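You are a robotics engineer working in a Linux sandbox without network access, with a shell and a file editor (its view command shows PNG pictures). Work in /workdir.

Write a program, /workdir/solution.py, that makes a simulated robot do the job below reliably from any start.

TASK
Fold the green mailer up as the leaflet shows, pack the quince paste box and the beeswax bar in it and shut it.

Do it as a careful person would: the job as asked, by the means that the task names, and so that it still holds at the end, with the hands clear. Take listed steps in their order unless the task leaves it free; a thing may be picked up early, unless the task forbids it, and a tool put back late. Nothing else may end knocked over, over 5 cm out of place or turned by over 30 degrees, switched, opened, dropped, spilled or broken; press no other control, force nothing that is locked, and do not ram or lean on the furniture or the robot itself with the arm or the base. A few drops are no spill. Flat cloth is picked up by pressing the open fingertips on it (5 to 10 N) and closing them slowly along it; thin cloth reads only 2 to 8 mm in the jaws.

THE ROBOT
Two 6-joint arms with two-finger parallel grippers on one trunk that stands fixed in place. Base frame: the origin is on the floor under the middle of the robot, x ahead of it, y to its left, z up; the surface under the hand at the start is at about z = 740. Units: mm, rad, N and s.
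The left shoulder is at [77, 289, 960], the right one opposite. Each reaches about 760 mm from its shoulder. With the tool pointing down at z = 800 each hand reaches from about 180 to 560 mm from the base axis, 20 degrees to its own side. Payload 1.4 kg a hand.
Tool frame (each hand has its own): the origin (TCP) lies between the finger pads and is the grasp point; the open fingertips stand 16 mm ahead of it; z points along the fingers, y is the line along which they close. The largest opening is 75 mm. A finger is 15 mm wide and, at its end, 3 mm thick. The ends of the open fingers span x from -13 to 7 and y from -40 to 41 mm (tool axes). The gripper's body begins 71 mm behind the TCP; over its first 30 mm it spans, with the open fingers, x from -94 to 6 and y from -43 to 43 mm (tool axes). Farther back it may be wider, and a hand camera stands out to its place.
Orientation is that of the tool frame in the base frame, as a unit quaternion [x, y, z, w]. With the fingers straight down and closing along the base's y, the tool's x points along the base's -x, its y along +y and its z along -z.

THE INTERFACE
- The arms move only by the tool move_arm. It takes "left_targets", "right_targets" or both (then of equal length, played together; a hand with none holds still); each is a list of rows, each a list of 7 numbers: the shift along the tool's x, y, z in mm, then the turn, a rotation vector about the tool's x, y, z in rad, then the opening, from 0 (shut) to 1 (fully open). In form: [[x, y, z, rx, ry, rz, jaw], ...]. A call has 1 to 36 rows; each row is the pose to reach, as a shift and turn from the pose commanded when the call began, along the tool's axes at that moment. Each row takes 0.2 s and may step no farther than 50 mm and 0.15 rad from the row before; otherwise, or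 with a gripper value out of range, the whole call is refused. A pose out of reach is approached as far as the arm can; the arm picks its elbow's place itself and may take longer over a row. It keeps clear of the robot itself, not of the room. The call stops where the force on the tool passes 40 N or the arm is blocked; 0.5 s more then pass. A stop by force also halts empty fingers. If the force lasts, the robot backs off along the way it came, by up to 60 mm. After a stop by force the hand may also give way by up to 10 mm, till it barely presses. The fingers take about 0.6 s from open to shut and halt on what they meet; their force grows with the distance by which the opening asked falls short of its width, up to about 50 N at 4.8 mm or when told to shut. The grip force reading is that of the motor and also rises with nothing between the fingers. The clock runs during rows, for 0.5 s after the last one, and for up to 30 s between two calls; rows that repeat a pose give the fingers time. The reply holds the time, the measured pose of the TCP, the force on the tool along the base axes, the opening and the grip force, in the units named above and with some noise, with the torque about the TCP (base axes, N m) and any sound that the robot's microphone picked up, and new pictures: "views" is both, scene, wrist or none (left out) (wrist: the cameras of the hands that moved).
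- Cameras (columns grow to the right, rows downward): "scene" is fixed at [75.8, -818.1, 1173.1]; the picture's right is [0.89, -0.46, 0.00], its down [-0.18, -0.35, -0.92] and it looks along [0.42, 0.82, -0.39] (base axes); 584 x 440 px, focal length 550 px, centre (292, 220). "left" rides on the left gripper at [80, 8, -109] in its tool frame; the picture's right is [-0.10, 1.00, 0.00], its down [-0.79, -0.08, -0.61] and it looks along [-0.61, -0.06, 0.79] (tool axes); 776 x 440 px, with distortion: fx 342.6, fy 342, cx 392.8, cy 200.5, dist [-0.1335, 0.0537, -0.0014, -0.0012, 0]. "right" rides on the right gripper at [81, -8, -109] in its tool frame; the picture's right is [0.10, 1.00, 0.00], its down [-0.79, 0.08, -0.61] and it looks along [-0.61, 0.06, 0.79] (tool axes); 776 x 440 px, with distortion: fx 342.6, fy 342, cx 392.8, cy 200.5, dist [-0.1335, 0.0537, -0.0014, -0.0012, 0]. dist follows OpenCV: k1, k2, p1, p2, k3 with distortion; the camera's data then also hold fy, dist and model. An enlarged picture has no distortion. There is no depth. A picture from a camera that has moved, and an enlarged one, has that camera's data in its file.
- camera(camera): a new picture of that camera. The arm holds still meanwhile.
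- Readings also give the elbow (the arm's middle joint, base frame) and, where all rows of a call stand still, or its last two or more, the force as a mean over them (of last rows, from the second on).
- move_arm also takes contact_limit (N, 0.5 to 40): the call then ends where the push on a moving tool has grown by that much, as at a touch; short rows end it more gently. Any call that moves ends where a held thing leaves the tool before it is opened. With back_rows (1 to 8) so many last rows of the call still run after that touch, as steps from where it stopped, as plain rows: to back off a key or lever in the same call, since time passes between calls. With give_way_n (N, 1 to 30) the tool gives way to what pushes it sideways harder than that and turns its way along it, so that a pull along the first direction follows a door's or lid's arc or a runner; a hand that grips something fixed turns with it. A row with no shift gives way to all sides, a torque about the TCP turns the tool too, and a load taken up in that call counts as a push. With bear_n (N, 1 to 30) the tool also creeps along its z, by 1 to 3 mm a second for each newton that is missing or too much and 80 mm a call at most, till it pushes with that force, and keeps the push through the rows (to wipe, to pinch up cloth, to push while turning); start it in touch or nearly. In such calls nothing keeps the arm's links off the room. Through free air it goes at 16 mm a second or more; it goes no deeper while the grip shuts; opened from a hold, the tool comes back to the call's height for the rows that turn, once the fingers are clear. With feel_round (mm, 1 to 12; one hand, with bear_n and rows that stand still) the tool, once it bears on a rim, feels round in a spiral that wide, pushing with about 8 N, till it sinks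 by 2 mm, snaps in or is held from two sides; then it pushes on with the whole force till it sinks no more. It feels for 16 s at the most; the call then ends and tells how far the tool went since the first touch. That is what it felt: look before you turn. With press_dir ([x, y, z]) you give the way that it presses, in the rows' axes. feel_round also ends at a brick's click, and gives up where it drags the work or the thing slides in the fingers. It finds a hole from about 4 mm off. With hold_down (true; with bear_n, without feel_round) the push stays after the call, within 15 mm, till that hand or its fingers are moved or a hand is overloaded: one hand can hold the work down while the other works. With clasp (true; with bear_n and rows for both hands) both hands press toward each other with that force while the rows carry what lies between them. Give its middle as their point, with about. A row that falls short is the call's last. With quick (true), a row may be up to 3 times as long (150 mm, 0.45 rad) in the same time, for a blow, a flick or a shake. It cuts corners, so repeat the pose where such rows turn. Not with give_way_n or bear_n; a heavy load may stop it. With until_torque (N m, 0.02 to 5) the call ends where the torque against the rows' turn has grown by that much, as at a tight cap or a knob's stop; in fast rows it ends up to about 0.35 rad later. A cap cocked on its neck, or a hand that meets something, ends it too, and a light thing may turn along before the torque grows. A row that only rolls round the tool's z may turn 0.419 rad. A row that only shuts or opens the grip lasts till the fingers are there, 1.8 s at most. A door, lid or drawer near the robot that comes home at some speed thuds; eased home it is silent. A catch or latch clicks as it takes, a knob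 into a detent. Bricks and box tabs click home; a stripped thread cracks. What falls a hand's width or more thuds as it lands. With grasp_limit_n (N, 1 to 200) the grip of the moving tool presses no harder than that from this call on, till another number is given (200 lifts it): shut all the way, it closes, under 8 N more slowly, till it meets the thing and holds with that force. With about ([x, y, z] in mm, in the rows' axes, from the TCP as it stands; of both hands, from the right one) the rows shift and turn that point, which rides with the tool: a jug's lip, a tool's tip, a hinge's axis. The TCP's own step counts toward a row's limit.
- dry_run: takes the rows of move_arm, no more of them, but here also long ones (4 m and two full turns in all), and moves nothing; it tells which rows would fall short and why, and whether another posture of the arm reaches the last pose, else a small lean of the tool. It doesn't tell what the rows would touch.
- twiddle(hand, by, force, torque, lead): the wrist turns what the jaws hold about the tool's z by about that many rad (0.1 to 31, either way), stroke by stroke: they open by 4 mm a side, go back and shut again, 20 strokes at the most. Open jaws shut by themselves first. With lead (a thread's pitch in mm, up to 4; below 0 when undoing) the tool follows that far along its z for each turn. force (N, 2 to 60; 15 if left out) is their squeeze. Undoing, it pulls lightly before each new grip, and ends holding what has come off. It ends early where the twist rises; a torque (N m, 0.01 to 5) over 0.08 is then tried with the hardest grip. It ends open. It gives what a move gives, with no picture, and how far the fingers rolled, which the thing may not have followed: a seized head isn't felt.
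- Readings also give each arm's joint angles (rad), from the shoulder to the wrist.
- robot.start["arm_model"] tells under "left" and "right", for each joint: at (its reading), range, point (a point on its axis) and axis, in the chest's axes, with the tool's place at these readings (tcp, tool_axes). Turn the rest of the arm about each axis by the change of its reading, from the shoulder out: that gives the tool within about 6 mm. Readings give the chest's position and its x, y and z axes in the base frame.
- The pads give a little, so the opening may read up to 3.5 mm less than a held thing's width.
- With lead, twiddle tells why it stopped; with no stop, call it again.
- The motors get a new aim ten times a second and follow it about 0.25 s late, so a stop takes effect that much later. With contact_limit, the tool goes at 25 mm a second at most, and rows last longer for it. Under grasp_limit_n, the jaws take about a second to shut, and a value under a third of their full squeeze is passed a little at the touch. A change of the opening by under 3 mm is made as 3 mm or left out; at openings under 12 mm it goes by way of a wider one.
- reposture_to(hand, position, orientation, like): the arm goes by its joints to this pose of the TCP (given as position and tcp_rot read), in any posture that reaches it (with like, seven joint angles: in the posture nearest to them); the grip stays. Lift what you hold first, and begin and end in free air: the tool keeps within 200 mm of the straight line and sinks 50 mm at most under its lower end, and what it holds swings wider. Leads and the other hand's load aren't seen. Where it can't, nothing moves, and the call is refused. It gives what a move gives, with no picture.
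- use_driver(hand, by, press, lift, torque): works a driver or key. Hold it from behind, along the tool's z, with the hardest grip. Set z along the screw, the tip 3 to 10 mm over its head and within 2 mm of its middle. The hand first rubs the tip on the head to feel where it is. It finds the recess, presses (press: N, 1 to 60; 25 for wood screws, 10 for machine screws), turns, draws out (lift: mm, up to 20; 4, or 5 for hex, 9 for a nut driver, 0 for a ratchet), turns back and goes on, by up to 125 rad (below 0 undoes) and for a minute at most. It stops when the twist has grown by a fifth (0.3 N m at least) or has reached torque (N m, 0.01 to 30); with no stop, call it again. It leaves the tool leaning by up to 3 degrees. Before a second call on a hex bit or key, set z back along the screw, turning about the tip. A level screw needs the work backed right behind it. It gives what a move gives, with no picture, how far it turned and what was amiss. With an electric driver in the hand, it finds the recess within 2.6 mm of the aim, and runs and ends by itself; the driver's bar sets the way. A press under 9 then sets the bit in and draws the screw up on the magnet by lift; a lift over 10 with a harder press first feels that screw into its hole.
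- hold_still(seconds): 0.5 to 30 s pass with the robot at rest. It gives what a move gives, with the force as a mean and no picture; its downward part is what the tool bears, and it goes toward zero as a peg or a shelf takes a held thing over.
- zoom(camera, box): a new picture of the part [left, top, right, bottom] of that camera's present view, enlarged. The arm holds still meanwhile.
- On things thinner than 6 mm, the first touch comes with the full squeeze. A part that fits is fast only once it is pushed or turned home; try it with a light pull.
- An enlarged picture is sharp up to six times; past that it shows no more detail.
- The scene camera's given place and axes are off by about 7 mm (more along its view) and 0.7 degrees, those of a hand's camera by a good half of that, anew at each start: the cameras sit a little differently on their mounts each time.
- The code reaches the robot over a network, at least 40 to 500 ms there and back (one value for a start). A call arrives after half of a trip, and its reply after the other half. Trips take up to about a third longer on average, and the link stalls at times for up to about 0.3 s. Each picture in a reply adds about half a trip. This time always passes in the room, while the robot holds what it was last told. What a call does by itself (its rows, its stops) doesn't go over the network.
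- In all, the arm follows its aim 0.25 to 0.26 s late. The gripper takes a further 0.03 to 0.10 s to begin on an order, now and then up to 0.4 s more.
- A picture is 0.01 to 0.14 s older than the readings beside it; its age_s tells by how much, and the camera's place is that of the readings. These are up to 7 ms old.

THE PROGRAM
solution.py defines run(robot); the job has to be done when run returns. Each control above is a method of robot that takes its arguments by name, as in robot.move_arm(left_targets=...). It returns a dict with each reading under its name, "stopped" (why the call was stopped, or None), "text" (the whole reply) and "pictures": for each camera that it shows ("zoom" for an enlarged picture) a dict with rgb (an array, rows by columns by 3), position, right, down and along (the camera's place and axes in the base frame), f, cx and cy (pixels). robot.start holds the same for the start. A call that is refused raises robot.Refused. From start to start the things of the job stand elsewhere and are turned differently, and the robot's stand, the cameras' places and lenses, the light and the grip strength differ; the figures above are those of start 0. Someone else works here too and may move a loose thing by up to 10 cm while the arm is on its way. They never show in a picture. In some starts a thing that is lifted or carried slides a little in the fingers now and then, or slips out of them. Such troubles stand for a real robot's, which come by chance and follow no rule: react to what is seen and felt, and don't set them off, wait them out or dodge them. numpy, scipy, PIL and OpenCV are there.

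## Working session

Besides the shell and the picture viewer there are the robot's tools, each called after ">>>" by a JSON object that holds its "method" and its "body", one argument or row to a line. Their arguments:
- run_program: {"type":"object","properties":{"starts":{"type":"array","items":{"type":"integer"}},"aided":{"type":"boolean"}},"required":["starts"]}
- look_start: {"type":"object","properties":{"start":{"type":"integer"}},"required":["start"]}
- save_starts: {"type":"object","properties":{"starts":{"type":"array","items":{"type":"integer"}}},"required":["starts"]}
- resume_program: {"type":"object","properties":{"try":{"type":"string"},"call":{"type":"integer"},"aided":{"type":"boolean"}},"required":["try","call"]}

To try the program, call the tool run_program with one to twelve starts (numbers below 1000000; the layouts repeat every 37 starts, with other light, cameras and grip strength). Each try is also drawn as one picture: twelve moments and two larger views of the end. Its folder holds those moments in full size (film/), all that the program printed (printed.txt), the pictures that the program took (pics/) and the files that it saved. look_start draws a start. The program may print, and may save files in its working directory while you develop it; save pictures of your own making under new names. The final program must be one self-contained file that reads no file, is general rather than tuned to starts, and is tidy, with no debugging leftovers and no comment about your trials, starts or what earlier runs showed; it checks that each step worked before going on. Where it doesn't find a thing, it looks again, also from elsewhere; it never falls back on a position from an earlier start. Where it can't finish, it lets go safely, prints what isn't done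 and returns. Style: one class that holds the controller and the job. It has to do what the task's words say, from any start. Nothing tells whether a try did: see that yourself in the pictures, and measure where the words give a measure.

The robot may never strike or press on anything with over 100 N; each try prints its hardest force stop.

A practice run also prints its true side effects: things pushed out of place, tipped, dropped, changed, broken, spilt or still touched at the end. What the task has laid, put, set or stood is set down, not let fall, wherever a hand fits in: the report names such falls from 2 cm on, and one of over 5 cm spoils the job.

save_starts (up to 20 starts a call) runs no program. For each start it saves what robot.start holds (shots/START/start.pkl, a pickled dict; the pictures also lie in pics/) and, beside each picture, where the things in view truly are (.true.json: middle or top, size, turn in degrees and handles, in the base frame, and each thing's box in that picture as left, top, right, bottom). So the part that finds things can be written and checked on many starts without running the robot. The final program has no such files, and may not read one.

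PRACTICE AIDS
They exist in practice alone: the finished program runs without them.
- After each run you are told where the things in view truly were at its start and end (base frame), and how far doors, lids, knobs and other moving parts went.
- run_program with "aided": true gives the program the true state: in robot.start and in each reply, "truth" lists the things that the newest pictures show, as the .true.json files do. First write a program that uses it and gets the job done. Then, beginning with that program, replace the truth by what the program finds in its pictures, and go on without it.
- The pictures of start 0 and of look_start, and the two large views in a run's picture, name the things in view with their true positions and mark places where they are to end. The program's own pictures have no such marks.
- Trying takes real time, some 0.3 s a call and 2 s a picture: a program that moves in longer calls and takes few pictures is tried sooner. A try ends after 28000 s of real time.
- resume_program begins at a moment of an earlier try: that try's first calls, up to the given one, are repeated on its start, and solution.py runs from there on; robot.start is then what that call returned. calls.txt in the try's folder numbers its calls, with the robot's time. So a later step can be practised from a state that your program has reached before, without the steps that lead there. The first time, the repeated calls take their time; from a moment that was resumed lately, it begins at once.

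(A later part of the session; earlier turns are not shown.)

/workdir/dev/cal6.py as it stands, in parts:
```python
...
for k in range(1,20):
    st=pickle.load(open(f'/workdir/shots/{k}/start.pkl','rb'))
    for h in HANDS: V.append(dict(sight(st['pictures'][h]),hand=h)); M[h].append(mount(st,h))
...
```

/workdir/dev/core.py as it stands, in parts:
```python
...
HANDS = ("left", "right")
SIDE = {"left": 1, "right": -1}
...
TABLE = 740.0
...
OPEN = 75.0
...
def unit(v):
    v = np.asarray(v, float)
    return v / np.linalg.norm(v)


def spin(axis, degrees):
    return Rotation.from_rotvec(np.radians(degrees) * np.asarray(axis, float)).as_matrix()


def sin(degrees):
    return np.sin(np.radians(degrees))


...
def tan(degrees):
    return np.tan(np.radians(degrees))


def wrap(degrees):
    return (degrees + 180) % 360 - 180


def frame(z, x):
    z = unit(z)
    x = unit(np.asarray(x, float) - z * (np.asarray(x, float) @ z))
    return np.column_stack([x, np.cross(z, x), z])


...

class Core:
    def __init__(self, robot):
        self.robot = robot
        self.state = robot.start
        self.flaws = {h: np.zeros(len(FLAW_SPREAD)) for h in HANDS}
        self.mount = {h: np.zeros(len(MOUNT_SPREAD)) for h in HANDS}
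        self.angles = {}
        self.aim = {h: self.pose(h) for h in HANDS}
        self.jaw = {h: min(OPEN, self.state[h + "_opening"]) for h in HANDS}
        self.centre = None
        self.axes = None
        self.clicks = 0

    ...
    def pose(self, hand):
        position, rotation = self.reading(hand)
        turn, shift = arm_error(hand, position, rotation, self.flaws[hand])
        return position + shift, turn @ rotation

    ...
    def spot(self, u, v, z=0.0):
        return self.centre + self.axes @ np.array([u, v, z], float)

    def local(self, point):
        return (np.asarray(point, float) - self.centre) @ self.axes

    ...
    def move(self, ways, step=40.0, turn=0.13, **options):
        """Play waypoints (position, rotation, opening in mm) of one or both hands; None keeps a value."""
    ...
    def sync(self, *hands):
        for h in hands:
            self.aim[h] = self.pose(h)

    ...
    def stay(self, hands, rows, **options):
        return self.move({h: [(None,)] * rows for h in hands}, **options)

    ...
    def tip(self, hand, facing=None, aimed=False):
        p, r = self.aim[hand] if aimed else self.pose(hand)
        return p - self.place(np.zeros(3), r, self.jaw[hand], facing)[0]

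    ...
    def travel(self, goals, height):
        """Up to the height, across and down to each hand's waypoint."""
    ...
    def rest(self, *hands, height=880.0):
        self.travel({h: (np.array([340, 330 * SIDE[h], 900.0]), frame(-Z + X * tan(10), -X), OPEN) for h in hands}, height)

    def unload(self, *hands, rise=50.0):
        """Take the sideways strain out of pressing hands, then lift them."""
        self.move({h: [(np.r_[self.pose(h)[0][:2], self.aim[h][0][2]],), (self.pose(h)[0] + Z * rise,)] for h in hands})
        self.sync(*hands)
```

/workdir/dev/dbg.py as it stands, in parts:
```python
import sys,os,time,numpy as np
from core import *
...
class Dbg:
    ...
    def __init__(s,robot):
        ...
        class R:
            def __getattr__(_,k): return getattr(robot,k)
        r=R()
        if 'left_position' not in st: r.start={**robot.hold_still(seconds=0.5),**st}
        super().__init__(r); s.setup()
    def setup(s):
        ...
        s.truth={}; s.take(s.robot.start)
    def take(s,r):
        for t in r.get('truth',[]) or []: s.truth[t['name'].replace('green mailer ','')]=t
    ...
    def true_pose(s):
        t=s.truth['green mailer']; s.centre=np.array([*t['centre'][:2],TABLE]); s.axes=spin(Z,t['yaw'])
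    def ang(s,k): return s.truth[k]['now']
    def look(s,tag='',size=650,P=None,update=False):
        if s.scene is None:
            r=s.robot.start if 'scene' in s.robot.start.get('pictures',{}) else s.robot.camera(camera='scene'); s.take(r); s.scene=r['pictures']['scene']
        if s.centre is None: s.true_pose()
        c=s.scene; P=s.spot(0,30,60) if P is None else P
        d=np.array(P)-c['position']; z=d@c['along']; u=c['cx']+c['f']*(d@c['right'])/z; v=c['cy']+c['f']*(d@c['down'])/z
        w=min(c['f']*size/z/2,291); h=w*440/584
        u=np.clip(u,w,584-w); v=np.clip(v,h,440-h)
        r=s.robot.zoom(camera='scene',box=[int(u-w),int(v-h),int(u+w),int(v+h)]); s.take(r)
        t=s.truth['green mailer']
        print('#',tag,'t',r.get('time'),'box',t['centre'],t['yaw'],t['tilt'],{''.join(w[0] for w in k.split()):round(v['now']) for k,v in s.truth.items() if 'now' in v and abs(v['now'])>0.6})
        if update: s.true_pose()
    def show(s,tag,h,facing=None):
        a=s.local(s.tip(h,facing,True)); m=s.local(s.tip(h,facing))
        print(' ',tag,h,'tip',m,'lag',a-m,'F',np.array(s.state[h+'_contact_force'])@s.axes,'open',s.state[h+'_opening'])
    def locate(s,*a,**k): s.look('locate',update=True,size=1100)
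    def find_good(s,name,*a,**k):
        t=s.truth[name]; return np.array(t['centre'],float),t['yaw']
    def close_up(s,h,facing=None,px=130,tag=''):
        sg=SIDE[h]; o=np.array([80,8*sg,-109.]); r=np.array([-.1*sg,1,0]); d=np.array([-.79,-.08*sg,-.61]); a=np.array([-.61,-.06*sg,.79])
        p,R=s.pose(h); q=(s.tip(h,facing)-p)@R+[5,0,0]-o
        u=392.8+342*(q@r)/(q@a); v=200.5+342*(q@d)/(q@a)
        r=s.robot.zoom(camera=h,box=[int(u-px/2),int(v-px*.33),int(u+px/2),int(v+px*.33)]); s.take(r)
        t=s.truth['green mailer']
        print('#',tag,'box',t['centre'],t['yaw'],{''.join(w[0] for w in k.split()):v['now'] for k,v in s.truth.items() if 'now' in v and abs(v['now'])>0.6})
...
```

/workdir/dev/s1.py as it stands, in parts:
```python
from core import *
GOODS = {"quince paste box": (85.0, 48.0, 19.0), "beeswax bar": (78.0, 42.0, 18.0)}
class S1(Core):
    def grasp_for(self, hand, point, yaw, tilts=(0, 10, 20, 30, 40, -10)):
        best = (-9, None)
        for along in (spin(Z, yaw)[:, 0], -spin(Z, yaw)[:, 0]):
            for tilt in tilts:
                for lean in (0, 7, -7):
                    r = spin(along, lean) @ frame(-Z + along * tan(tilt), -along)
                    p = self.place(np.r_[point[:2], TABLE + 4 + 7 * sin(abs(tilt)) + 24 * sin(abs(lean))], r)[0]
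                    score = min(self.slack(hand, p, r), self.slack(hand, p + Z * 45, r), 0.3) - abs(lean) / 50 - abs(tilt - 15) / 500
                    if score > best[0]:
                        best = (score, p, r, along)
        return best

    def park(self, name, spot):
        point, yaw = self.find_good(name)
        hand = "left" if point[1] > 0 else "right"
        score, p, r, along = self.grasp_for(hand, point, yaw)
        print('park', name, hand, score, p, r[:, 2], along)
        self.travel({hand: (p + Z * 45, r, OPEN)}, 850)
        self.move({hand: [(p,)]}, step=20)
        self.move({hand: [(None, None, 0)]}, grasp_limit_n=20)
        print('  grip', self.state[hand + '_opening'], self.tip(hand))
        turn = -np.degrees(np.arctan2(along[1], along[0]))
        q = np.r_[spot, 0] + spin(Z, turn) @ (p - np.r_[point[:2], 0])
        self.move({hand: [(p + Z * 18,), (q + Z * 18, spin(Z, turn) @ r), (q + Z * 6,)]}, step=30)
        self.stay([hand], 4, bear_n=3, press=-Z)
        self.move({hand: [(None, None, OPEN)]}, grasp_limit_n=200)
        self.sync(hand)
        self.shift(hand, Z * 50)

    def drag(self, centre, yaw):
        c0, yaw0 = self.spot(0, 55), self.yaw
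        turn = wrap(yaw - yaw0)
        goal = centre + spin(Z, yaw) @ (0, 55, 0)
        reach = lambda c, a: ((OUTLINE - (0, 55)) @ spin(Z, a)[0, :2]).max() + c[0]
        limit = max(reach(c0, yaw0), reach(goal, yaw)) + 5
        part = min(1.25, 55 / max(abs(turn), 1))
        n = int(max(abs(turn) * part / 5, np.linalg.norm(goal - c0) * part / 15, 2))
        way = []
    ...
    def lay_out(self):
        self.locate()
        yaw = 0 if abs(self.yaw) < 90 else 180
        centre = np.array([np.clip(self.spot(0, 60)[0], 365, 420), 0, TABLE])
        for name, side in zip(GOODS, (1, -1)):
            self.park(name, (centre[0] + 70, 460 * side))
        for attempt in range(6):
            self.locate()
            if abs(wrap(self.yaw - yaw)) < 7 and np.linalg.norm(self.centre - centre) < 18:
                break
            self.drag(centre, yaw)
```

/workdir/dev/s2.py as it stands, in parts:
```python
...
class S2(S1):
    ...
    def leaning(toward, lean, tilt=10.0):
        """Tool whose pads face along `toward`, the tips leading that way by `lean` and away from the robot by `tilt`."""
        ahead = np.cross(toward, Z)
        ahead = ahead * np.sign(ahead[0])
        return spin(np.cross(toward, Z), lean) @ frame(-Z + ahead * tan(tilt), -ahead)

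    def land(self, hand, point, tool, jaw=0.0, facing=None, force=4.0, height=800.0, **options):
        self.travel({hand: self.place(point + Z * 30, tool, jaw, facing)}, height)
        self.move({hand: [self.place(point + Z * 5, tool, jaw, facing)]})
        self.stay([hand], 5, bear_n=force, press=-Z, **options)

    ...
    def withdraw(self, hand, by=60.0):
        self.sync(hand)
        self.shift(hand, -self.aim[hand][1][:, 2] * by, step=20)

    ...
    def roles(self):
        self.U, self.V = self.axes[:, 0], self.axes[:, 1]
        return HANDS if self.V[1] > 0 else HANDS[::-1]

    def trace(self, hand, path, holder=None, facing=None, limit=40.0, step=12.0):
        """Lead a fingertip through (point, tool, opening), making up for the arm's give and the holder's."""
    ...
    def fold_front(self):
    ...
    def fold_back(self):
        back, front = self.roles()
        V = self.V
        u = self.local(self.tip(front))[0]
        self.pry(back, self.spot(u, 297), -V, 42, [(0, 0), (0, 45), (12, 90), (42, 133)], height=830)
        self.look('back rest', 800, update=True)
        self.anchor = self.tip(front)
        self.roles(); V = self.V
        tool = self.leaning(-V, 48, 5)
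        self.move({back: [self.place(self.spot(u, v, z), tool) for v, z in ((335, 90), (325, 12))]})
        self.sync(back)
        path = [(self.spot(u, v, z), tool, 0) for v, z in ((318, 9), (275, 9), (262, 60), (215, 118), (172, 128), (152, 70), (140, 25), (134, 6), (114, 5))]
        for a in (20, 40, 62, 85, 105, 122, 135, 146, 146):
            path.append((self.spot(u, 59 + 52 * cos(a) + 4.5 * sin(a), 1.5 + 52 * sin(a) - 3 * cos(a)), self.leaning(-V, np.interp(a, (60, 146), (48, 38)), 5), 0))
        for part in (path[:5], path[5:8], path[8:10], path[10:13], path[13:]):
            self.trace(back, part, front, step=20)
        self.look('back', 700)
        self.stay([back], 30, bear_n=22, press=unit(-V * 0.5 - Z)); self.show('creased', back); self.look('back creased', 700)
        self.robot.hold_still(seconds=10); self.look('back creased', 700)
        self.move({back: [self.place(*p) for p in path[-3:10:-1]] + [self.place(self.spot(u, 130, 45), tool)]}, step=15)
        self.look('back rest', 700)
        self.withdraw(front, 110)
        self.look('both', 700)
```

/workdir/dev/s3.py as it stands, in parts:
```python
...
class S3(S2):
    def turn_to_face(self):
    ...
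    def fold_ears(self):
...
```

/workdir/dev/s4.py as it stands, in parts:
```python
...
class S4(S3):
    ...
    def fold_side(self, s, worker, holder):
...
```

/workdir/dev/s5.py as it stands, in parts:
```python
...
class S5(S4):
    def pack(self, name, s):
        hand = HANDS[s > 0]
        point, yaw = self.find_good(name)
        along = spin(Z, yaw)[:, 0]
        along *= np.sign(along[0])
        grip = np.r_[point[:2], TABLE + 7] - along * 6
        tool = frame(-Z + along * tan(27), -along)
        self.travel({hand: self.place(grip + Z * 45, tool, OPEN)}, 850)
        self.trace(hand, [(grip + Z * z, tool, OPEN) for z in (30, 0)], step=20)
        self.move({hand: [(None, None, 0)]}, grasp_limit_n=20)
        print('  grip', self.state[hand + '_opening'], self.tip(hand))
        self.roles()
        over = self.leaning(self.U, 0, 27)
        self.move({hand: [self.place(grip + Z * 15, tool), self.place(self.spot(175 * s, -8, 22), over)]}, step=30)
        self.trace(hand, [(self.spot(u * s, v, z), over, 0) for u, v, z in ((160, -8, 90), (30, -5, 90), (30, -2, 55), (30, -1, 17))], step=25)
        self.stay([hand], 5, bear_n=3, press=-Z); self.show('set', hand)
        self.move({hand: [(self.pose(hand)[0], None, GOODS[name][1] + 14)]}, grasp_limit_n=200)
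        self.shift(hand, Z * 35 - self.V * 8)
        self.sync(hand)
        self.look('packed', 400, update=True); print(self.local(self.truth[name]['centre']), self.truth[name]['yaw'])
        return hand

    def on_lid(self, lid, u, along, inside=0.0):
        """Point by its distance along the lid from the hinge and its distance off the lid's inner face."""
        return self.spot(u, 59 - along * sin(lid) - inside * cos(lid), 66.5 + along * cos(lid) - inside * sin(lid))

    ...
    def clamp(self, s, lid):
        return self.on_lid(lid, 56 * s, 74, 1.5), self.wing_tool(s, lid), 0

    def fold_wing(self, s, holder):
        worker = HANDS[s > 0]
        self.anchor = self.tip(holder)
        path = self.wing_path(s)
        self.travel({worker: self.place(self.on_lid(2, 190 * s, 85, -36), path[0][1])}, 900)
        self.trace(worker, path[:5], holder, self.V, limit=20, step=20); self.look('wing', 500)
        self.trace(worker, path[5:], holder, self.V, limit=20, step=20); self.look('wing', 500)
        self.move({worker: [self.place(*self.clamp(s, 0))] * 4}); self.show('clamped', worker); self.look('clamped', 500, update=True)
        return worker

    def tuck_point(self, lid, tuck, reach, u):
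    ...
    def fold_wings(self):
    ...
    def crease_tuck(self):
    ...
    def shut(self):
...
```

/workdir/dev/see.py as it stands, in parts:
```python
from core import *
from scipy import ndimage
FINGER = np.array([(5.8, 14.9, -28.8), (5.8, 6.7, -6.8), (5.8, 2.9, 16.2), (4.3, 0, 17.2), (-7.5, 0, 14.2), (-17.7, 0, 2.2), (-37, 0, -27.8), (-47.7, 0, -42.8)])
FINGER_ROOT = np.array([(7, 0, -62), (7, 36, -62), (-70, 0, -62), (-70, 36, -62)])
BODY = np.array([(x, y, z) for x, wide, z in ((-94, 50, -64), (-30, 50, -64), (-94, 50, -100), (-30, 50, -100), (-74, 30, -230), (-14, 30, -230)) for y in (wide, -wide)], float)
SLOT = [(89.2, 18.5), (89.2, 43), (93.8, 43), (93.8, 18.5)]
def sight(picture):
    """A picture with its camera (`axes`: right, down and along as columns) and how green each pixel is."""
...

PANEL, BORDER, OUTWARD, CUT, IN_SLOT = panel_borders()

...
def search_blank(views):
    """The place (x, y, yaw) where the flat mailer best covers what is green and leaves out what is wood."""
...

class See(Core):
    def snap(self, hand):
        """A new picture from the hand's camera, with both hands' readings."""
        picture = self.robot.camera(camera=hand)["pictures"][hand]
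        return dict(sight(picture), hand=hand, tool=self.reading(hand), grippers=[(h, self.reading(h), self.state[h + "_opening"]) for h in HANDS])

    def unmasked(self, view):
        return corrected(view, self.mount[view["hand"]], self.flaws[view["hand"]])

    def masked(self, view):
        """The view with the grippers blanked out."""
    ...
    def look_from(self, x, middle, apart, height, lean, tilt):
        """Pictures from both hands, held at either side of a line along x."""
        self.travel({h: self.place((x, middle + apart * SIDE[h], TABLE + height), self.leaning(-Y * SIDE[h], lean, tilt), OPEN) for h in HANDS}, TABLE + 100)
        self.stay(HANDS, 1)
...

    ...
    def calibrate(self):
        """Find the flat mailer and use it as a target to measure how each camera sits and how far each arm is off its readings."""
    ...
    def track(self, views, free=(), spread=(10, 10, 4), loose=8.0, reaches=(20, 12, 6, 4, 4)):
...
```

View /workdir/pics/m.png

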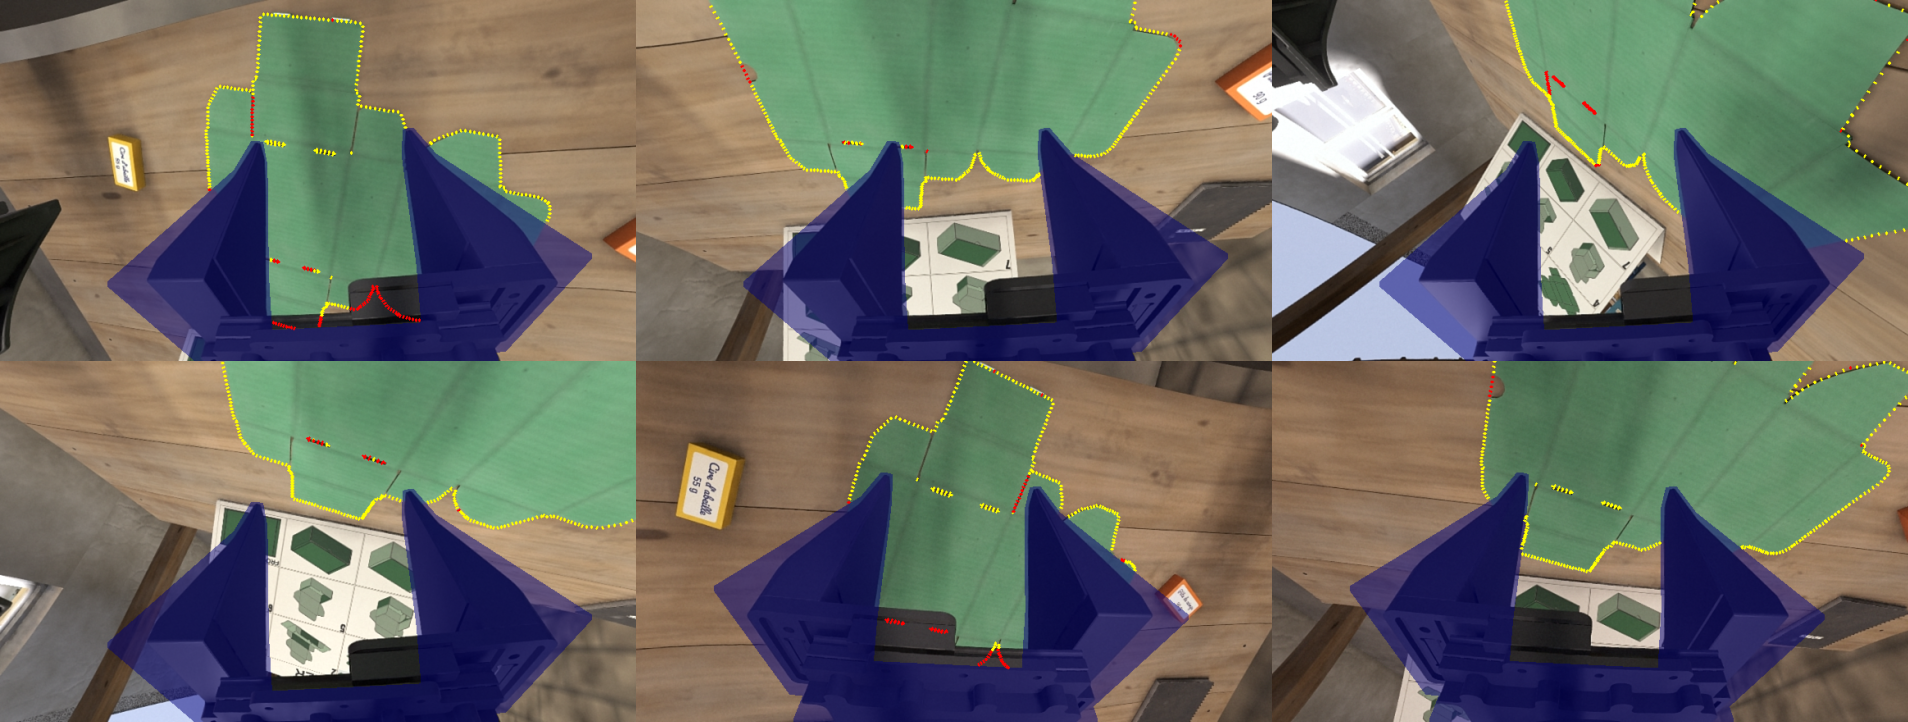

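```bash
cd /workdir/dev; sed -i 's/(7, 36, -62), (-70, 0, -62), (-70, 36, -62)/(7, 31, -62), (-70, 0, -62), (-70, 31, -62)/; s/((-94, 50, -64), (-30, 50, -64)/((-94, 50, -62), (-3, 50, -62)/' see.py; cat > t_goods.py <<'E'
import pickle,json
from see import *
import matplotlib; matplotlib.use('Agg'); import matplotlib.pyplot as plt
fig,ax=plt.subplots(1,2,figsize=(16,7)); rng=np.random.default_rng(0)
for k in range(20):
    st=pickle.load(open(f'/workdir/shots/{k}/start.pkl','rb'))
    for h in ('left','right','scene'):
        T=json.load(open(f'/workdir/shots/{k}/pics/000_{h}.true.json'))['things']; im=cv2.GaussianBlur(np.ascontiguousarray(st['pictures'][h]['rgb']),(0,0),.8); hsv=cv2.cvtColor(im.astype('f')/255,cv2.COLOR_RGB2HSV)
        lab=np.zeros(im.shape[:2],int)
        for t in T:
            b=[v for kk,v in t.items() if 'box' in kk or kk=='px']
            if t['name'] in('quince paste box','beeswax bar') and b:
                l,tp,r,bt=np.int32(b[0]); lab[max(tp-3,0):bt+3,max(l-3,0):r+3]=1+(t['name'][0]=='b')
        for c,col,n in ((0,'k',1500),(1,'r',150),(2,'y',150)):
            P=hsv[(lab==c)&(hsv[...,1]>.3)&(hsv[...,2]>.15)]
            if len(P): P=P[rng.integers(len(P),size=min(n,len(P)))]; ax[int(h=='scene')].plot((P[:,0]+60)%360-60,P[:,1],col+',')
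for a in ax: a.set_xlim(-20,80); a.grid()
plt.tight_layout(); plt.savefig('/workdir/pics/m.png',dpi=90)
print(T[0])
E
python3 t_goods.py
```

```text
Traceback (most recent call last):
  File "/workdir/dev/t_goods.py", line 3, in <module>
    import matplotlib; matplotlib.use('Agg'); import matplotlib.pyplot as plt
    ^^^^^^^^^^^^^^^^^
ModuleNotFoundError: No module named 'matplotlib'
```

View /workdir/pics/m.png

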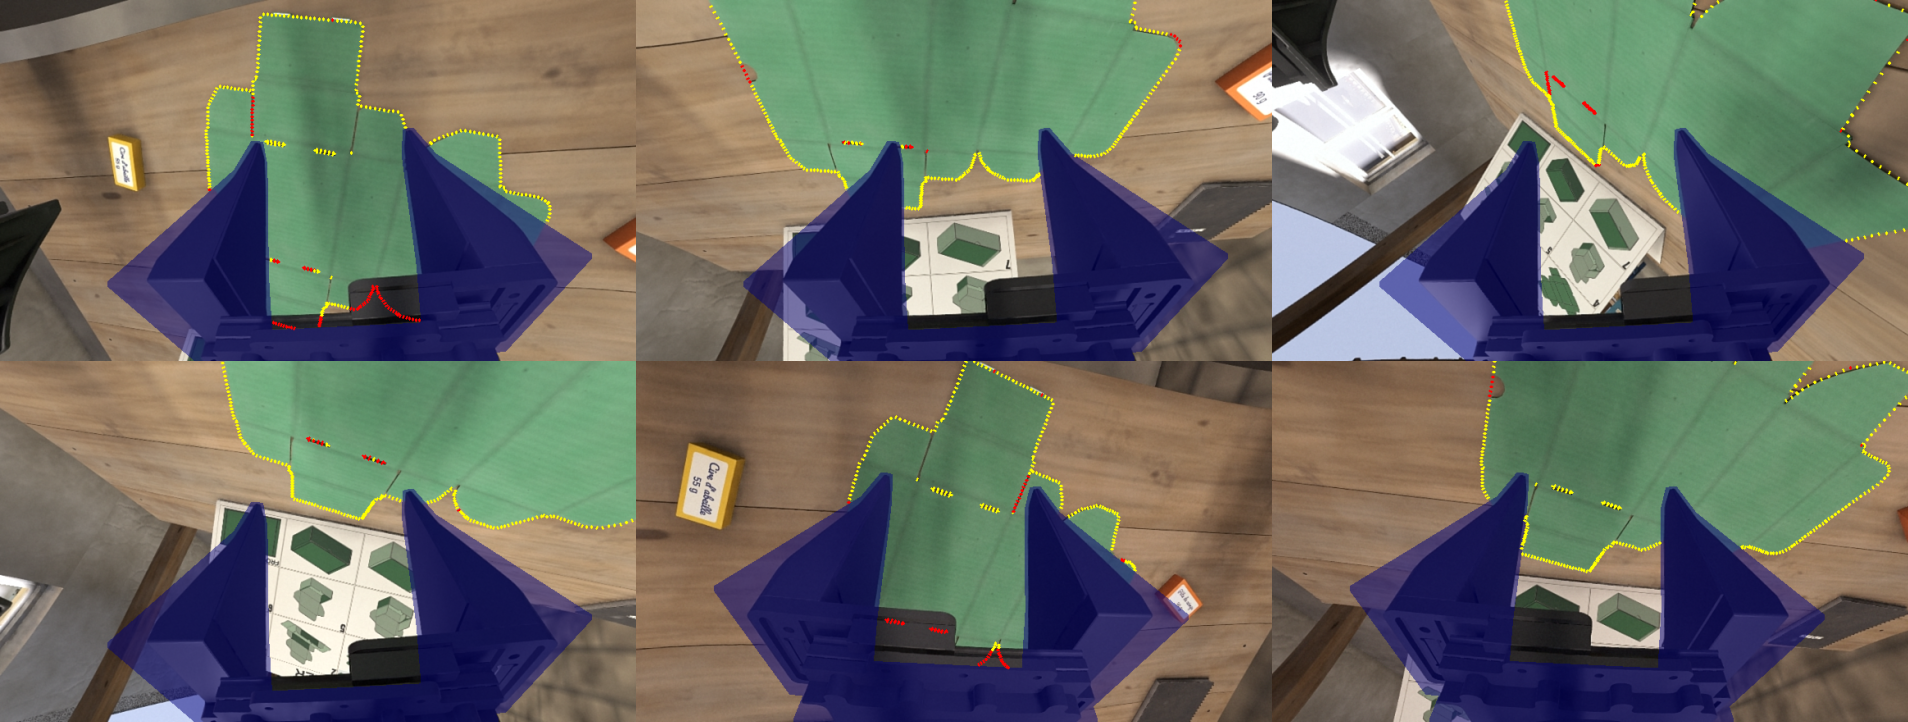

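```bash
cd /workdir/dev; cat > t_goods.py <<'E'
import pickle,json
from see import *
IM=np.full((2,500,800,3),255,'u1'); rng=np.random.default_rng(0)
for k in range(20):
    st=pickle.load(open(f'/workdir/shots/{k}/start.pkl','rb'))
    for h in ('left','right','scene'):
        T=json.load(open(f'/workdir/shots/{k}/pics/000_{h}.true.json'))['things']; im=cv2.GaussianBlur(np.ascontiguousarray(st['pictures'][h]['rgb']),(0,0),.8); hsv=cv2.cvtColor(im.astype('f')/255,cv2.COLOR_RGB2HSV)
        lab=np.zeros(im.shape[:2],int)
        for t in T:
            b=[v for kk,v in t.items() if 'box' in kk or kk=='px']
            if t['name'] in('quince paste box','beeswax bar') and b:
                l,tp,r,bt=np.int32(b[0]); lab[max(tp-3,0):bt+3,max(l-3,0):r+3]=1+(t['name'][0]=='b')
        for c,col,n in ((0,(0,0,0),3000),(1,(0,0,255),300),(2,(0,190,190),300)):
            P=hsv[(lab==c)&(hsv[...,1]>.3)&(hsv[...,2]>.15)]
            if len(P):
                P=P[rng.integers(len(P),size=min(n,len(P)))]; x=(((P[:,0]+60)%360-40)*8).astype(int); y=(499-P[:,1]*499).astype(int); ok=(x>=0)&(x<800); IM[int(h=='scene')][y[ok],x[ok]]=col
IM[:,::50,::4]=(255,0,0); IM[:,::4,::80]=(255,0,0)
cv2.imwrite('/workdir/pics/m.png',np.hstack(IM))
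print(T[0])
E
python3 t_goods.py
```

```text
{'name': 'green mailer', 'centre': [299.0, -20.0, 741.0], 'size': [196.0, 118.0, 3.0], 'yaw': -65.0, 'tilt': 0, 'foot_top_z': [740.0, 743.0], 'box': [133, 244, 277, 295]}
```

View /workdir/pics/m.png

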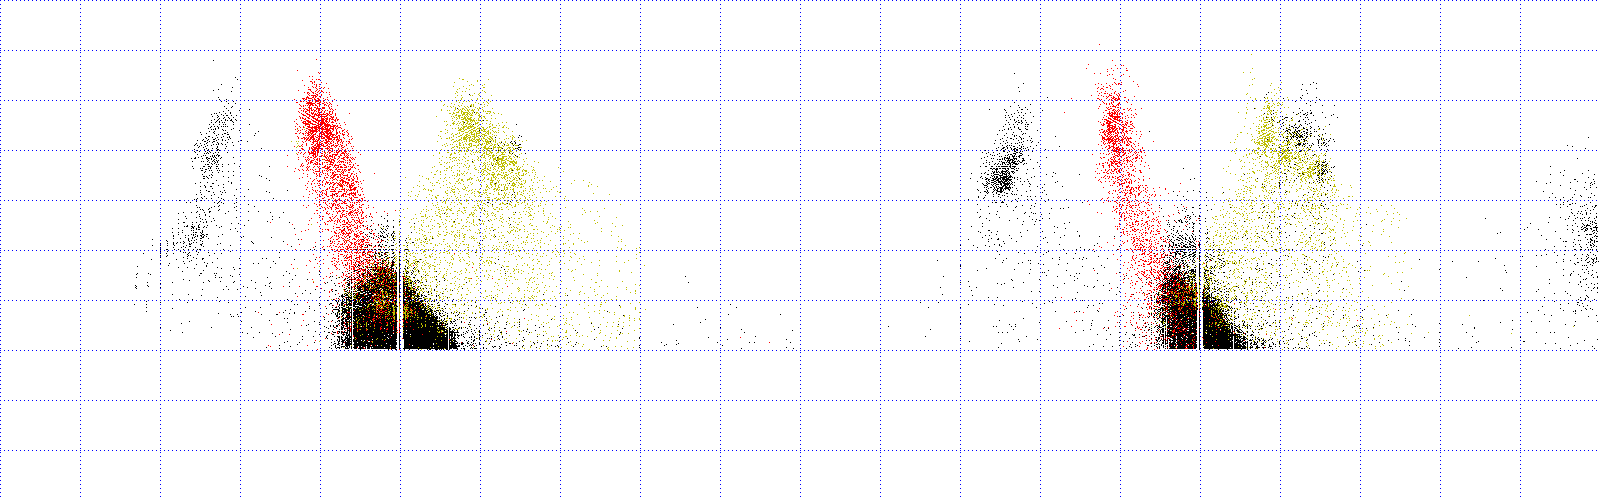

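```bash
cd /workdir/dev; python3 - <<'E'
s=open('see.py').read()
s=s.replace('''class See(Core):
''','''def cast(view, pixels, height):
    """Where the pixels' lines of sight meet the level that far over the table."""
    lens = np.array([[view["f"], 0, view["cx"]], [0, view.get("fy", view["f"]), view["cy"]], [0, 0, 1]])
    rays = np.c_[cv2.undistortPoints(np.float32(pixels), lens, view.get("dist"))[:, 0], np.ones(len(pixels))] @ view["axes"].T
    return np.float32(view["position"] + rays * ((TABLE + height - view["position"][2]) / np.minimum(rays[:, 2], -0.01))[:, None])[:, :2]


def spot_good(view, name, floor=0.0):
    """The patch of a good's colour whose footprint is nearest its size: (misfit in mm, middle, yaw), or None."""
    length, width, height, hues = GOODS[name]
    hue, rich, light = cv2.split(cv2.cvtColor(cv2.GaussianBlur(np.float32(view["rgb"]) / 255, (0, 0), 0.7), cv2.COLOR_RGB2HSV))
    patch = cv2.morphologyEx(np.uint8((hue > hues[0]) & (hue < hues[1]) & (rich > 0.57) & (light > 0.1)), cv2.MORPH_OPEN, np.ones((2, 2)), anchor=(0, 0))
    count, groups = cv2.connectedComponents(cv2.dilate(patch, np.ones((9, 9))))
    found = []
    for group in range(1, count):
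        pixels = np.argwhere((groups == group) & (patch > 0))[:, ::-1]
        if len(pixels) < 40:
            continue
        area, foot = cv2.intersectConvexConvex(*(cv2.convexHull(cast(view, cv2.convexHull(pixels), floor + z)) for z in (0, height)))
        if area > 0.3 * length * width:
            middle, size, yaw = cv2.minAreaRect(foot)
            if 150 < middle[0] < 760 and abs(middle[1]) < 620:
                found.append((abs(max(size) - length) + abs(min(size) - width), np.array([*middle, TABLE + floor]), yaw + 90 * (size[0] < size[1])))
    return min(found, key=lambda good: good[0], default=None)


class See(Core):
''').replace('''SLOT = ''','''GOODS = {"quince paste box": (85.0, 48.0, 19.0, (13, 26)), "beeswax bar": (78.0, 42.0, 18.0, (33, 54))}
SLOT = ''')
s=s.replace("cv2.morphologyEx(np.uint8((hue > hues[0]) & (hue < hues[1]) & (rich > 0.57) & (light > 0.1)), cv2.MORPH_OPEN, np.ones((2, 2)), anchor=(0, 0))","np.uint8(ndimage.binary_opening((hue > hues[0]) & (hue < hues[1]) & (rich > 0.57) & (light > 0.1), np.ones((2, 2))))")
open('see.py','w').write(s)
E
sed -i '/^GOODS/d; s/^from core import \*/from see import */; s/class S1(Core)/class S1(See)/' s1.py
cat > t_goods2.py <<'E'
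import pickle,json
from see import *
np.set_printoptions(precision=1,suppress=True,linewidth=190)
for k in range(20):
    st=pickle.load(open(f'/workdir/shots/{k}/start.pkl','rb')); o=''
    for h in ('left','right','scene'):
        T={t['name']:t for t in json.load(open(f'/workdir/shots/{k}/pics/000_{h}.true.json'))['things']}; v=sight(st['pictures'][h])
        for n in GOODS:
            g=spot_good(v,n); t=T.get(n)
            if g is None: o+=f' {h[0]}{n[0]}:'+('MISS' if t else '-')
            elif t is None: o+=f' {h[0]}{n[0]}:FALSE {g[0]:.0f} {g[1][:2].round()}'
            else: o+=f' {h[0]}{n[0]}:{g[0]:.0f}/{np.linalg.norm(g[1][:2]-t["centre"][:2]):.0f}/{wrap(2*(g[2]-t["yaw"]))/2:.0f}'
    print(k,o)
E
python3 t_goods2.py
```

```text
Traceback (most recent call last):
  File "/workdir/dev/t_goods2.py", line 2, in <module>
    from see import *
  File "/workdir/dev/see.py", line 71, in <module>
    PANEL, BORDER, OUTWARD, CUT, IN_GOODS = {"quince paste box": (85.0, 48.0, 19.0, (13, 26)), "beeswax bar": (78.0, 42.0, 18.0, (33, 54))}
    ^^^^^^^^^^^^^^^^^^^^^^^^^^^^^^^^^^^^^
ValueError: not enough values to unpack (expected 5, got 2)
```

```bash
cd /workdir/dev; python3 - <<'E'
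s=open('see.py').read()
s=s.replace('''IN_GOODS = {"quince paste box": (85.0, 48.0, 19.0, (13, 26)), "beeswax bar": (78.0, 42.0, 18.0, (33, 54))}
SLOT = ''','IN_SLOT = ')
open('see.py','w').write(s)
E
python3 t_goods2.py
```

```text
Traceback (most recent call last):
  File "/workdir/dev/t_goods2.py", line 9, in <module>
    g=spot_good(v,n); t=T.get(n)
  File "/workdir/dev/see.py", line 215, in spot_good
    area, foot = cv2.intersectConvexConvex(*(cv2.convexHull(cast(view, cv2.convexHull(pixels), floor + z)) for z in (0, height)))
                 ~~~~~~~~~~~~~~~~~~~~~~~~~^^^^^^^^^^^^^^^^^^^^^^^^^^^^^^^^^^^^^^^^^^^^^^^^^^^^^^^^^^^^^^^^^^^^^^^^^^^^^^^^^^^^^^^
  File "/workdir/dev/see.py", line 215, in <genexpr>
    area, foot = cv2.intersectConvexConvex(*(cv2.convexHull(cast(view, cv2.convexHull(pixels), floor + z)) for z in (0, height)))
                                             ~~~~~~~~~~~~~~^^^^^^^^^^^^^^^^^^^^^^^^^^^^^^^^^^^^^^^^^^^^^^^
cv2.error: OpenCV(4.12.0) /io/opencv/modules/imgproc/src/convhull.cpp:143: error: (-215:Assertion failed) total >= 0 && (depth == CV_32F || depth == CV_32S) in function 'convexHull'
```

```bash
cd /workdir/dev; sed -i 's/pixels = np.argwhere((groups == group) \& (patch > 0))\[:, ::-1\]/pixels = cv2.findNonZero(patch * (groups == group))/' see.py; python3 t_goods2.py
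```

```text
Traceback (most recent call last):
  File "/workdir/dev/t_goods2.py", line 9, in <module>
    g=spot_good(v,n); t=T.get(n)
  File "/workdir/dev/see.py", line 215, in spot_good
    area, foot = cv2.intersectConvexConvex(*(cv2.convexHull(cast(view, cv2.convexHull(pixels), floor + z)) for z in (0, height)))
                 ~~~~~~~~~~~~~~~~~~~~~~~~~^^^^^^^^^^^^^^^^^^^^^^^^^^^^^^^^^^^^^^^^^^^^^^^^^^^^^^^^^^^^^^^^^^^^^^^^^^^^^^^^^^^^^^^
  File "/workdir/dev/see.py", line 215, in <genexpr>
    area, foot = cv2.intersectConvexConvex(*(cv2.convexHull(cast(view, cv2.convexHull(pixels), floor + z)) for z in (0, height)))
                                             ~~~~~~~~~~~~~~^^^^^^^^^^^^^^^^^^^^^^^^^^^^^^^^^^^^^^^^^^^^^^^
cv2.error: OpenCV(4.12.0) /io/opencv/modules/imgproc/src/convhull.cpp:143: error: (-215:Assertion failed) total >= 0 && (depth == CV_32F || depth == CV_32S) in function 'convexHull'
```

```bash
cd /workdir/dev; python3 - <<'E'
s=open('see.py').read()
s=s.replace('''    return np.float32(view["position"] + rays * ((TABLE + height - view["position"][2]) / np.minimum(rays[:, 2], -0.01))[:, None])[:, :2]''','''    return np.float32(view["position"][:2] + rays[:, :2] * (TABLE + height - view["position"][2]) / np.minimum(rays[:, 2:], -0.01))''')
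s=s.replace("rays = np.c_[cv2.undistortPoints(np.float32(pixels), lens, view.get(\"dist\"))[:, 0], np.ones(len(pixels))] @ view[\"axes\"].T","rays = np.insert(cv2.undistortPoints(np.float32(pixels), lens, view.get(\"dist\")).reshape(-1, 2), 2, 1, axis=1) @ view[\"axes\"].T")
open('see.py','w').write(s)
E
python3 t_goods2.py
```

```text
0  lq:3/17/2 lb:MISS rq:10/37/-2 rb:2/16/-1 sq:24/6/-31 sb:5/8/-1
1  lq:2/19/-2 lb:26/19/-38 rq:MISS rb:15/9/17 sq:1/7/0 sb:MISS
2  lq:4/35/1 lb:MISS rq:10/32/-0 rb:1/22/-4 sq:14/11/-29 sb:9/5/-1
3  lq:3/26/-3 lb:MISS rq:4/31/-6 rb:MISS sq:9/10/2 sb:8/6/-2
4  lq:14/37/-2 lb:MISS rq:MISS rb:MISS sq:MISS sb:MISS
5  lq:MISS lb:MISS rq:MISS rb:MISS sq:14/77/-28 sb:6/27/0
6  lq:MISS lb:MISS rq:MISS rb:2/1/-1 sq:MISS sb:MISS
7  lq:26/25/39 lb:7/5/-0 rq:MISS rb:MISS sq:15/9/30 sb:5/16/1
8  lq:7/21/3 lb:16/9/-22 rq:MISS rb:MISS sq:4/6/-0 sb:MISS
9  lq:2/22/-3 lb:17/38/0 rq:17/37/-2 rb:5/11/0 sq:MISS sb:13/23/-26
10  lq:MISS lb:16/26/-23 rq:15/40/-14 rb:7/14/18 sq:MISS sb:MISS
11  lq:6/17/0 lb:MISS rq:MISS rb:4/19/3 sq:6/7/0 sb:MISS
12  lq:20/42/10 lb:MISS rq:MISS rb:4/14/-4 sq:MISS sb:MISS
13  lq:1/11/0 lb:29/36/14 rq:MISS rb:18/19/-14 sq:24/145/-24 sb:20/55/23
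14  lq:MISS lb:MISS rq:5/12/1 rb:1/4/-0 sq:28/60/36 sb:11/29/-26
15  lq:2/12/0 lb:10/35/31 rq:MISS rb:MISS sq:MISS sb:MISS
16  lq:3/8/1 lb:12/25/0 rq:6/38/3 rb:MISS sq:MISS sb:15/12/-27
17  lq:7/11/-1 lb:8/30/-3 rq:MISS rb:MISS sq:1/3/-1 sb:MISS
18  lq:7/29/-2 lb:MISS rq:MISS rb:MISS sq:MISS sb:16/12/-23
19  lq:0/15/-3 lb:14/41/-26 rq:MISS rb:2/13/0 sq:8/93/1 sb:13/41/1
```

```bash
cd /workdir/dev; python3 - <<'E'
s=open('s1.py').read()
a=s.index('    def park('); b=s.index('    def drag(')
s=s[:a]+'''    def find_good(self, name, views=()):
        """A good's rough place and yaw: from these views, else from new ones along the table and from the scene camera."""
        def fresh():
            yield views
            for x, apart, tilt in ((305, 330, -20), (380, 220, 0), (380, 450, 0), (305, 140, -20)):
                yield [self.unmasked(view) for view in self.look_from(x, 0, apart, 200, 0, tilt)]
            yield [sight(self.robot.camera(camera="scene")["pictures"]["scene"])]

        for batch in fresh():
            found = [good for view in batch if (good := spot_good(view, name)) and good[0] < 35]
            if found:
                return min(found, key=lambda good: good[0])[1:]
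        raise Trouble(f"the {name} is nowhere to be seen")

    def draw_in(self, hand, point, name):
        """Press on a good that lies too far out to be gripped, and slide it nearer."""
        out = unit((point - (60, 300 * SIDE[hand], 0)) * (1, 1, 0))
        self.land(hand, point + Z * (GOODS[name][2] + 4), frame(-Z + out * tan(36), -out), height=830)
        self.shift(hand, -out * 150, step=15, bear_n=5, press=-Z)
        self.unload(hand)

    def take(self, name, point, yaw, tilts):
        """Grip a good across its width, after a look from close above; gives the hand and the good's middle and long axis."""
        for attempt in range(8):
            hand = HANDS[int(point[1] < 0)]
            ease, grip, tool, along = self.grasp_for(hand, point, yaw, tilts)
            print('take', name, hand, ease, point, yaw, tool[:, 2])
            if ease < -0.12:
                self.draw_in(hand, point, name)
                point, yaw = self.find_good(name)
                continue
            self.travel({hand: self.place(grip + Z * 50, tool, OPEN)}, 850)
            seen = spot_good(self.unmasked(self.snap(hand)), name)
            print('  seen', seen); self.good_truth(name)
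            if not seen or seen[0] > 35:
                point, yaw = self.find_good(name)
                continue
            steady = seen[0] < 10 and np.linalg.norm(seen[1] - point) < 25 and abs(wrap(2 * (seen[2] - yaw))) < 30
            turn, shift = spin(Z, wrap(2 * (seen[2] - yaw)) / 2), seen[1] - point
            point, yaw = seen[1:]
            if not steady:
                continue
            self.trace(hand, [(grip + shift + Z * z, turn @ tool, OPEN) for z in (32, 0)], step=20)
            self.move({hand: [(None, None, 0)]}, grasp_limit_n=20)
            print('  grip', self.state[hand + '_opening'], self.tip(hand))
            self.shift(hand, Z * 16)
            if abs(self.state[hand + "_opening"] - GOODS[name][1] + 1) < 5:
                return hand, point, turn @ along
            self.move({hand: [(self.aim[hand][0] - Z * 12,), (None, None, OPEN), (None,), (None,)]}, grasp_limit_n=200)
            self.withdraw(hand, 60)
        raise Trouble(f"the {name} could not be gripped")

    def set_down(self, hand, name):
        self.stay([hand], 5, bear_n=3, press=-Z); self.show('set', hand)
        self.move({hand: [(self.pose(hand)[0], None, GOODS[name][1] + 14)]}, grasp_limit_n=200)

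    def park(self, name, views, x):
        """Put a good out of the way of the mailer, pointing away from the robot."""
        hand, point, along = self.take(name, *self.find_good(name, views), (0, 10, 20, 30, 40, -10))
        turn = spin(Z, -np.degrees(np.arctan2(along[1], along[0])))
        goal = np.array([x, 460 * SIDE[hand], TABLE])
        held, tool = self.aim[hand]
        held = goal + turn @ (held - point)
        self.move({hand: [(held + Z * 2, turn @ tool), (held - Z * 10,)]}, step=30)
        self.set_down(hand, name)
        self.shift(hand, Z * 50)
        self.sync(hand)
        self.parked[name] = goal, 0.0

    def locate(self):
        """Find the flat mailer afresh."""
        for x, tilt in ((305, -20), (340, -5), (305, -20)):
            middle = np.clip(self.spot(0, 60)[1], -70, 70)
            views = [self.unmasked(self.masked(view)) for view in self.look_from(x, middle, 130, 200, 0, tilt)]
            self.put(search_blank(views))
            place, _, _, found = self.track(views)
            self.put(place)
            print('locate', place, found.mean(), len(found)); self.pose_truth()
            if found.mean() > 0.55:
                return
        raise Trouble("the flat mailer is not in sight")

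'''+s[b:]
s=s.replace('''    def grasp_for(self, hand, point, yaw, tilts=(0, 10, 20, 30, 40, -10)):''','''    def grasp_for(self, hand, point, yaw, tilts):
        """The easiest grip across a good: (ease, fingertips' place, tool, the good's long axis as the hand has it).""" ''')
s=s.replace('''                    p = self.place(np.r_[point[:2], TABLE + 4 + 7 * sin(abs(tilt)) + 24 * sin(abs(lean))], r)[0]
''','''                    grip = np.r_[point[:2], TABLE + 4 + 7 * sin(abs(tilt)) + 24 * sin(abs(lean))] - along * tilt / 4.5
                    p = self.place(grip, r)[0]
''').replace("best = (score, p, r, along)","best = (score, grip, r, along)").replace('""" \n','"""\n')
s=s.replace('''        self.locate()
        yaw = 0''','''        views = [self.unmasked(view) for view in self.calibrate()]
        self.calibrated()
        yaw = 0''').replace('''        for name, side in zip(GOODS, (1, -1)):
            self.park(name, (centre[0] + 70, 460 * side))
''','''        for name in GOODS:
            self.park(name, views, centre[0] + 70)
''')
open('s1.py','w').write(s)
s=open('core.py').read()
s=s.replace('''class Core:''','''class Trouble(Exception):
    """A step that could not be done."""


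class Core:''').replace("        self.angles = {}\n","        self.angles = {}\n        self.parked = {}\n")
open('core.py','w').write(s)
s=open('s5.py').read()
a=s.index("        hand = HANDS[s > 0]\n        point, yaw = self.find_good"); b=s.index("    def on_lid(")
s=s[:a]+'''        hand, *_ = self.take(name, *self.parked[name], (27,))
        self.roles()
        over = self.leaning(self.U, 0, 27)
        self.move({hand: [self.place(self.spot(175 * s, -8, 22), over)]}, step=30)
        self.trace(hand, [(self.spot(u * s, v, z), over, 0) for u, v, z in ((160, -8, 90), (30, -5, 90), (30, -2, 55), (30, -1, 17))], step=25)
        self.set_down(hand, name)
        self.shift(hand, Z * 35 - self.V * 8)
        self.sync(hand)
        self.look('packed', 400, update=True); self.good_truth(name, True)
        return hand

'''+s[b:]
s=s.replace('''        self.move({worker: [self.place(*self.clamp(s, 0))] * 4}); self.show('clamped', worker); self.look('clamped', 500, update=True)
''','''        self.move({worker: [self.place(*self.clamp(s, 0))] * 4}); self.show('clamped', worker)
        self.look('clamped', 500, update=True)
''')
open('s5.py','w').write(s)
s=open('dbg.py').read()
s=s.replace("import sys,os,time,numpy as np","import sys,os,time,pickle,numpy as np").replace("def take(s,r)","def absorb(s,r)").replace("s.take(","s.absorb(")
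s=s.replace('''            def __getattr__(_,k): return getattr(robot,k)
''','''            def __getattr__(_,k): return getattr(robot,k)
            def camera(_,**k):
                r=robot.camera(**k); s.absorb(r); return r
''')
s=s.replace('''        t=s.truth['green mailer']; s.centre=np.array([*t['centre'][:2],TABLE]); s.axes=spin(Z,t['yaw'])
''','''        s.put(s.mine(s.truth['green mailer']))
    gauge=(0,np.zeros(3)); count=0
    def mine(s,t): return np.r_[(spin(Z,s.gauge[0])@np.array(t['centre'])+s.gauge[1])[:2],t['yaw']+s.gauge[0]]
    def calibrated(s):
        t=s.truth['green mailer']; d=wrap(s.yaw-t['yaw']); s.gauge=(d,s.centre-spin(Z,d)@np.array(t['centre'])); print('gauge',s.gauge,'t',s.state['time'])
        pickle.dump((s.flaws,s.mount,s.gauge),open('calib.pkl','wb'))
    def restore(s,path): s.flaws,s.mount,s.gauge=pickle.load(open(path+'/calib.pkl','rb')); s.sync(*HANDS)
    def pose_truth(s): print('   truth',s.mine(s.truth['green mailer']))
    def good_truth(s,name,local=False):
        if name in s.truth: m=s.mine(s.truth[name]); print('   truth',m,*((s.local(np.r_[m[:2],s.truth[name]['centre'][2]]),s.truth[name]['tilt']) if local else ()))
    def true_angles(s):
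        N={'front wall':'front','back wall':'back','lid':'lid','tuck flap':'tuck'}
        for w,sg in (('left',-1),('right',1)):
            for a,b in (('front ear','front ear'),('back ear','back ear'),('lid wing','wing'),('outer wall','outer'),('wall top','rim'),('inner wall','inner')): N[w+' '+a]=(b,sg)
        return {N[k]:t['now'] for k,t in s.truth.items() if k in N}
    def keep(s,tag,views):
        s.count+=1; slim=lambda v:{k:x for k,x in v.items() if k not in('green','excess','wood')}
        pickle.dump(dict(tag=tag,views=[slim(v) for v in views],flaws=s.flaws,mount=s.mount,before=np.r_[s.centre[:2],s.yaw],truth=s.mine(s.truth['green mailer']),tilt=s.truth['green mailer']['tilt'],angles=s.true_angles(),expected=dict(s.angles),
            force={h:s.state[h+'_contact_force'] for h in HANDS}),open('look%03d.pkl'%s.count,'wb'))
''')
s=s.replace("        if s.centre is None: s.true_pose()\n","        if s.centre is None: s.true_pose()\n        views=[s.snap(h) for h in HANDS] if update and tag!='start' else []\n")
s=s.replace("        if update: s.true_pose()","        if views: s.keep(tag,views)\n        if update: s.true_pose()")
a=s.index("    def locate("); b=s.index("    def close_up")
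s=s[:a]+s[b:]
s=s.replace("'t',r.get('time')","'t',s.state['time']")
open('dbg.py','w').write(s)
E
sed -i "s/self.look('both', 700)/self.look('both', 700, update=True)/; s/self.look('back creased', 700)\$/pass/" s2.py; sed -i "s/; pass\$//" s2.py; grep -n "creased" s2.py
cat > ../solution.py <<'E'
import sys
sys.path.insert(0,'/workdir/dev')
from dbg import *
from s5 import *
class J(Dbg,S5): pass
def run(robot):
    j=J(robot)
    j.lay_out()
    j.fold_front(); j.fold_back()
    if min(j.ang('back wall'),j.ang('front wall'))<70: return
    j.turn_to_face()
    w,h=j.fold_ears()
    j.fold_side(-1,w,h)
    if j.clicks<1: return
    j.fold_side(1,*j.steady(1,26))
    if j.clicks<3: return
    j.rest(*HANDS); j.look('tray',update=True)
    j.pack('quince paste box',-1); j.rest('left')
    j.pack('beeswax bar',1)
    j.fold_wings(); j.crease_tuck(); j.shut()
    j.look('final',update=True)
E
python3 -c "
import sys; sys.path.insert(0,'/workdir'); import solution"
```

```text
80:        self.stay([front], 10, bear_n=18, press=unit(V * 0.5 - Z)); self.show('creased', front); self.look('front creased')
101:        self.stay([back], 30, bear_n=22, press=unit(-V * 0.5 - Z)); self.show('creased', back)
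```

```bash
cd /workdir; ls runs | sort -V | tail -3; cat solution.py; sed -n 84,106p dev/s2.py; python3 -c "
import sys; sys.path.insert(0,'/workdir'); import solution; print('import ok')"
```

```text
062_start37
062_start74
062_start111
import sys
sys.path.insert(0,'/workdir/dev')
from dbg import *
from s5 import *
class J(Dbg,S5): pass
def run(robot):
    j=J(robot)
    j.lay_out()
    j.fold_front(); j.fold_back()
    if min(j.ang('back wall'),j.ang('front wall'))<70: return
    j.turn_to_face()
    w,h=j.fold_ears()
    j.fold_side(-1,w,h)
    if j.clicks<1: return
    j.fold_side(1,*j.steady(1,26))
    if j.clicks<3: return
    j.rest(*HANDS); j.look('tray',update=True)
    j.pack('quince paste box',-1); j.rest('left')
    j.pack('beeswax bar',1)
    j.fold_wings(); j.crease_tuck(); j.shut()
    j.look('final',update=True)
    def fold_back(self):
        back, front = self.roles()
        V = self.V
        u = self.local(self.tip(front))[0]
        self.pry(back, self.spot(u, 297), -V, 42, [(0, 0), (0, 45), (12, 90), (42, 133)], height=830)
        self.look('back rest', 800, update=True)
        self.anchor = self.tip(front)
        self.roles(); V = self.V
        tool = self.leaning(-V, 48, 5)
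        self.move({back: [self.place(self.spot(u, v, z), tool) for v, z in ((335, 90), (325, 12))]})
        self.sync(back)
        path = [(self.spot(u, v, z), tool, 0) for v, z in ((318, 9), (275, 9), (262, 60), (215, 118), (172, 128), (152, 70), (140, 25), (134, 6), (114, 5))]
        for a in (20, 40, 62, 85, 105, 122, 135, 146, 146):
            path.append((self.spot(u, 59 + 52 * cos(a) + 4.5 * sin(a), 1.5 + 52 * sin(a) - 3 * cos(a)), self.leaning(-V, np.interp(a, (60, 146), (48, 38)), 5), 0))
        for part in (path[:5], path[5:8], path[8:10], path[10:13], path[13:]):
            self.trace(back, part, front, step=20)
        self.look('back', 700)
        self.stay([back], 30, bear_n=22, press=unit(-V * 0.5 - Z)); self.show('creased', back)
        self.robot.hold_still(seconds=10)
        self.move({back: [self.place(*p) for p in path[-3:10:-1]] + [self.place(self.spot(u, 130, 45), tool)]}, step=15)
        self.look('back rest', 700)
        self.withdraw(front, 110)
        self.look('both', 700, update=True)
import ok
```

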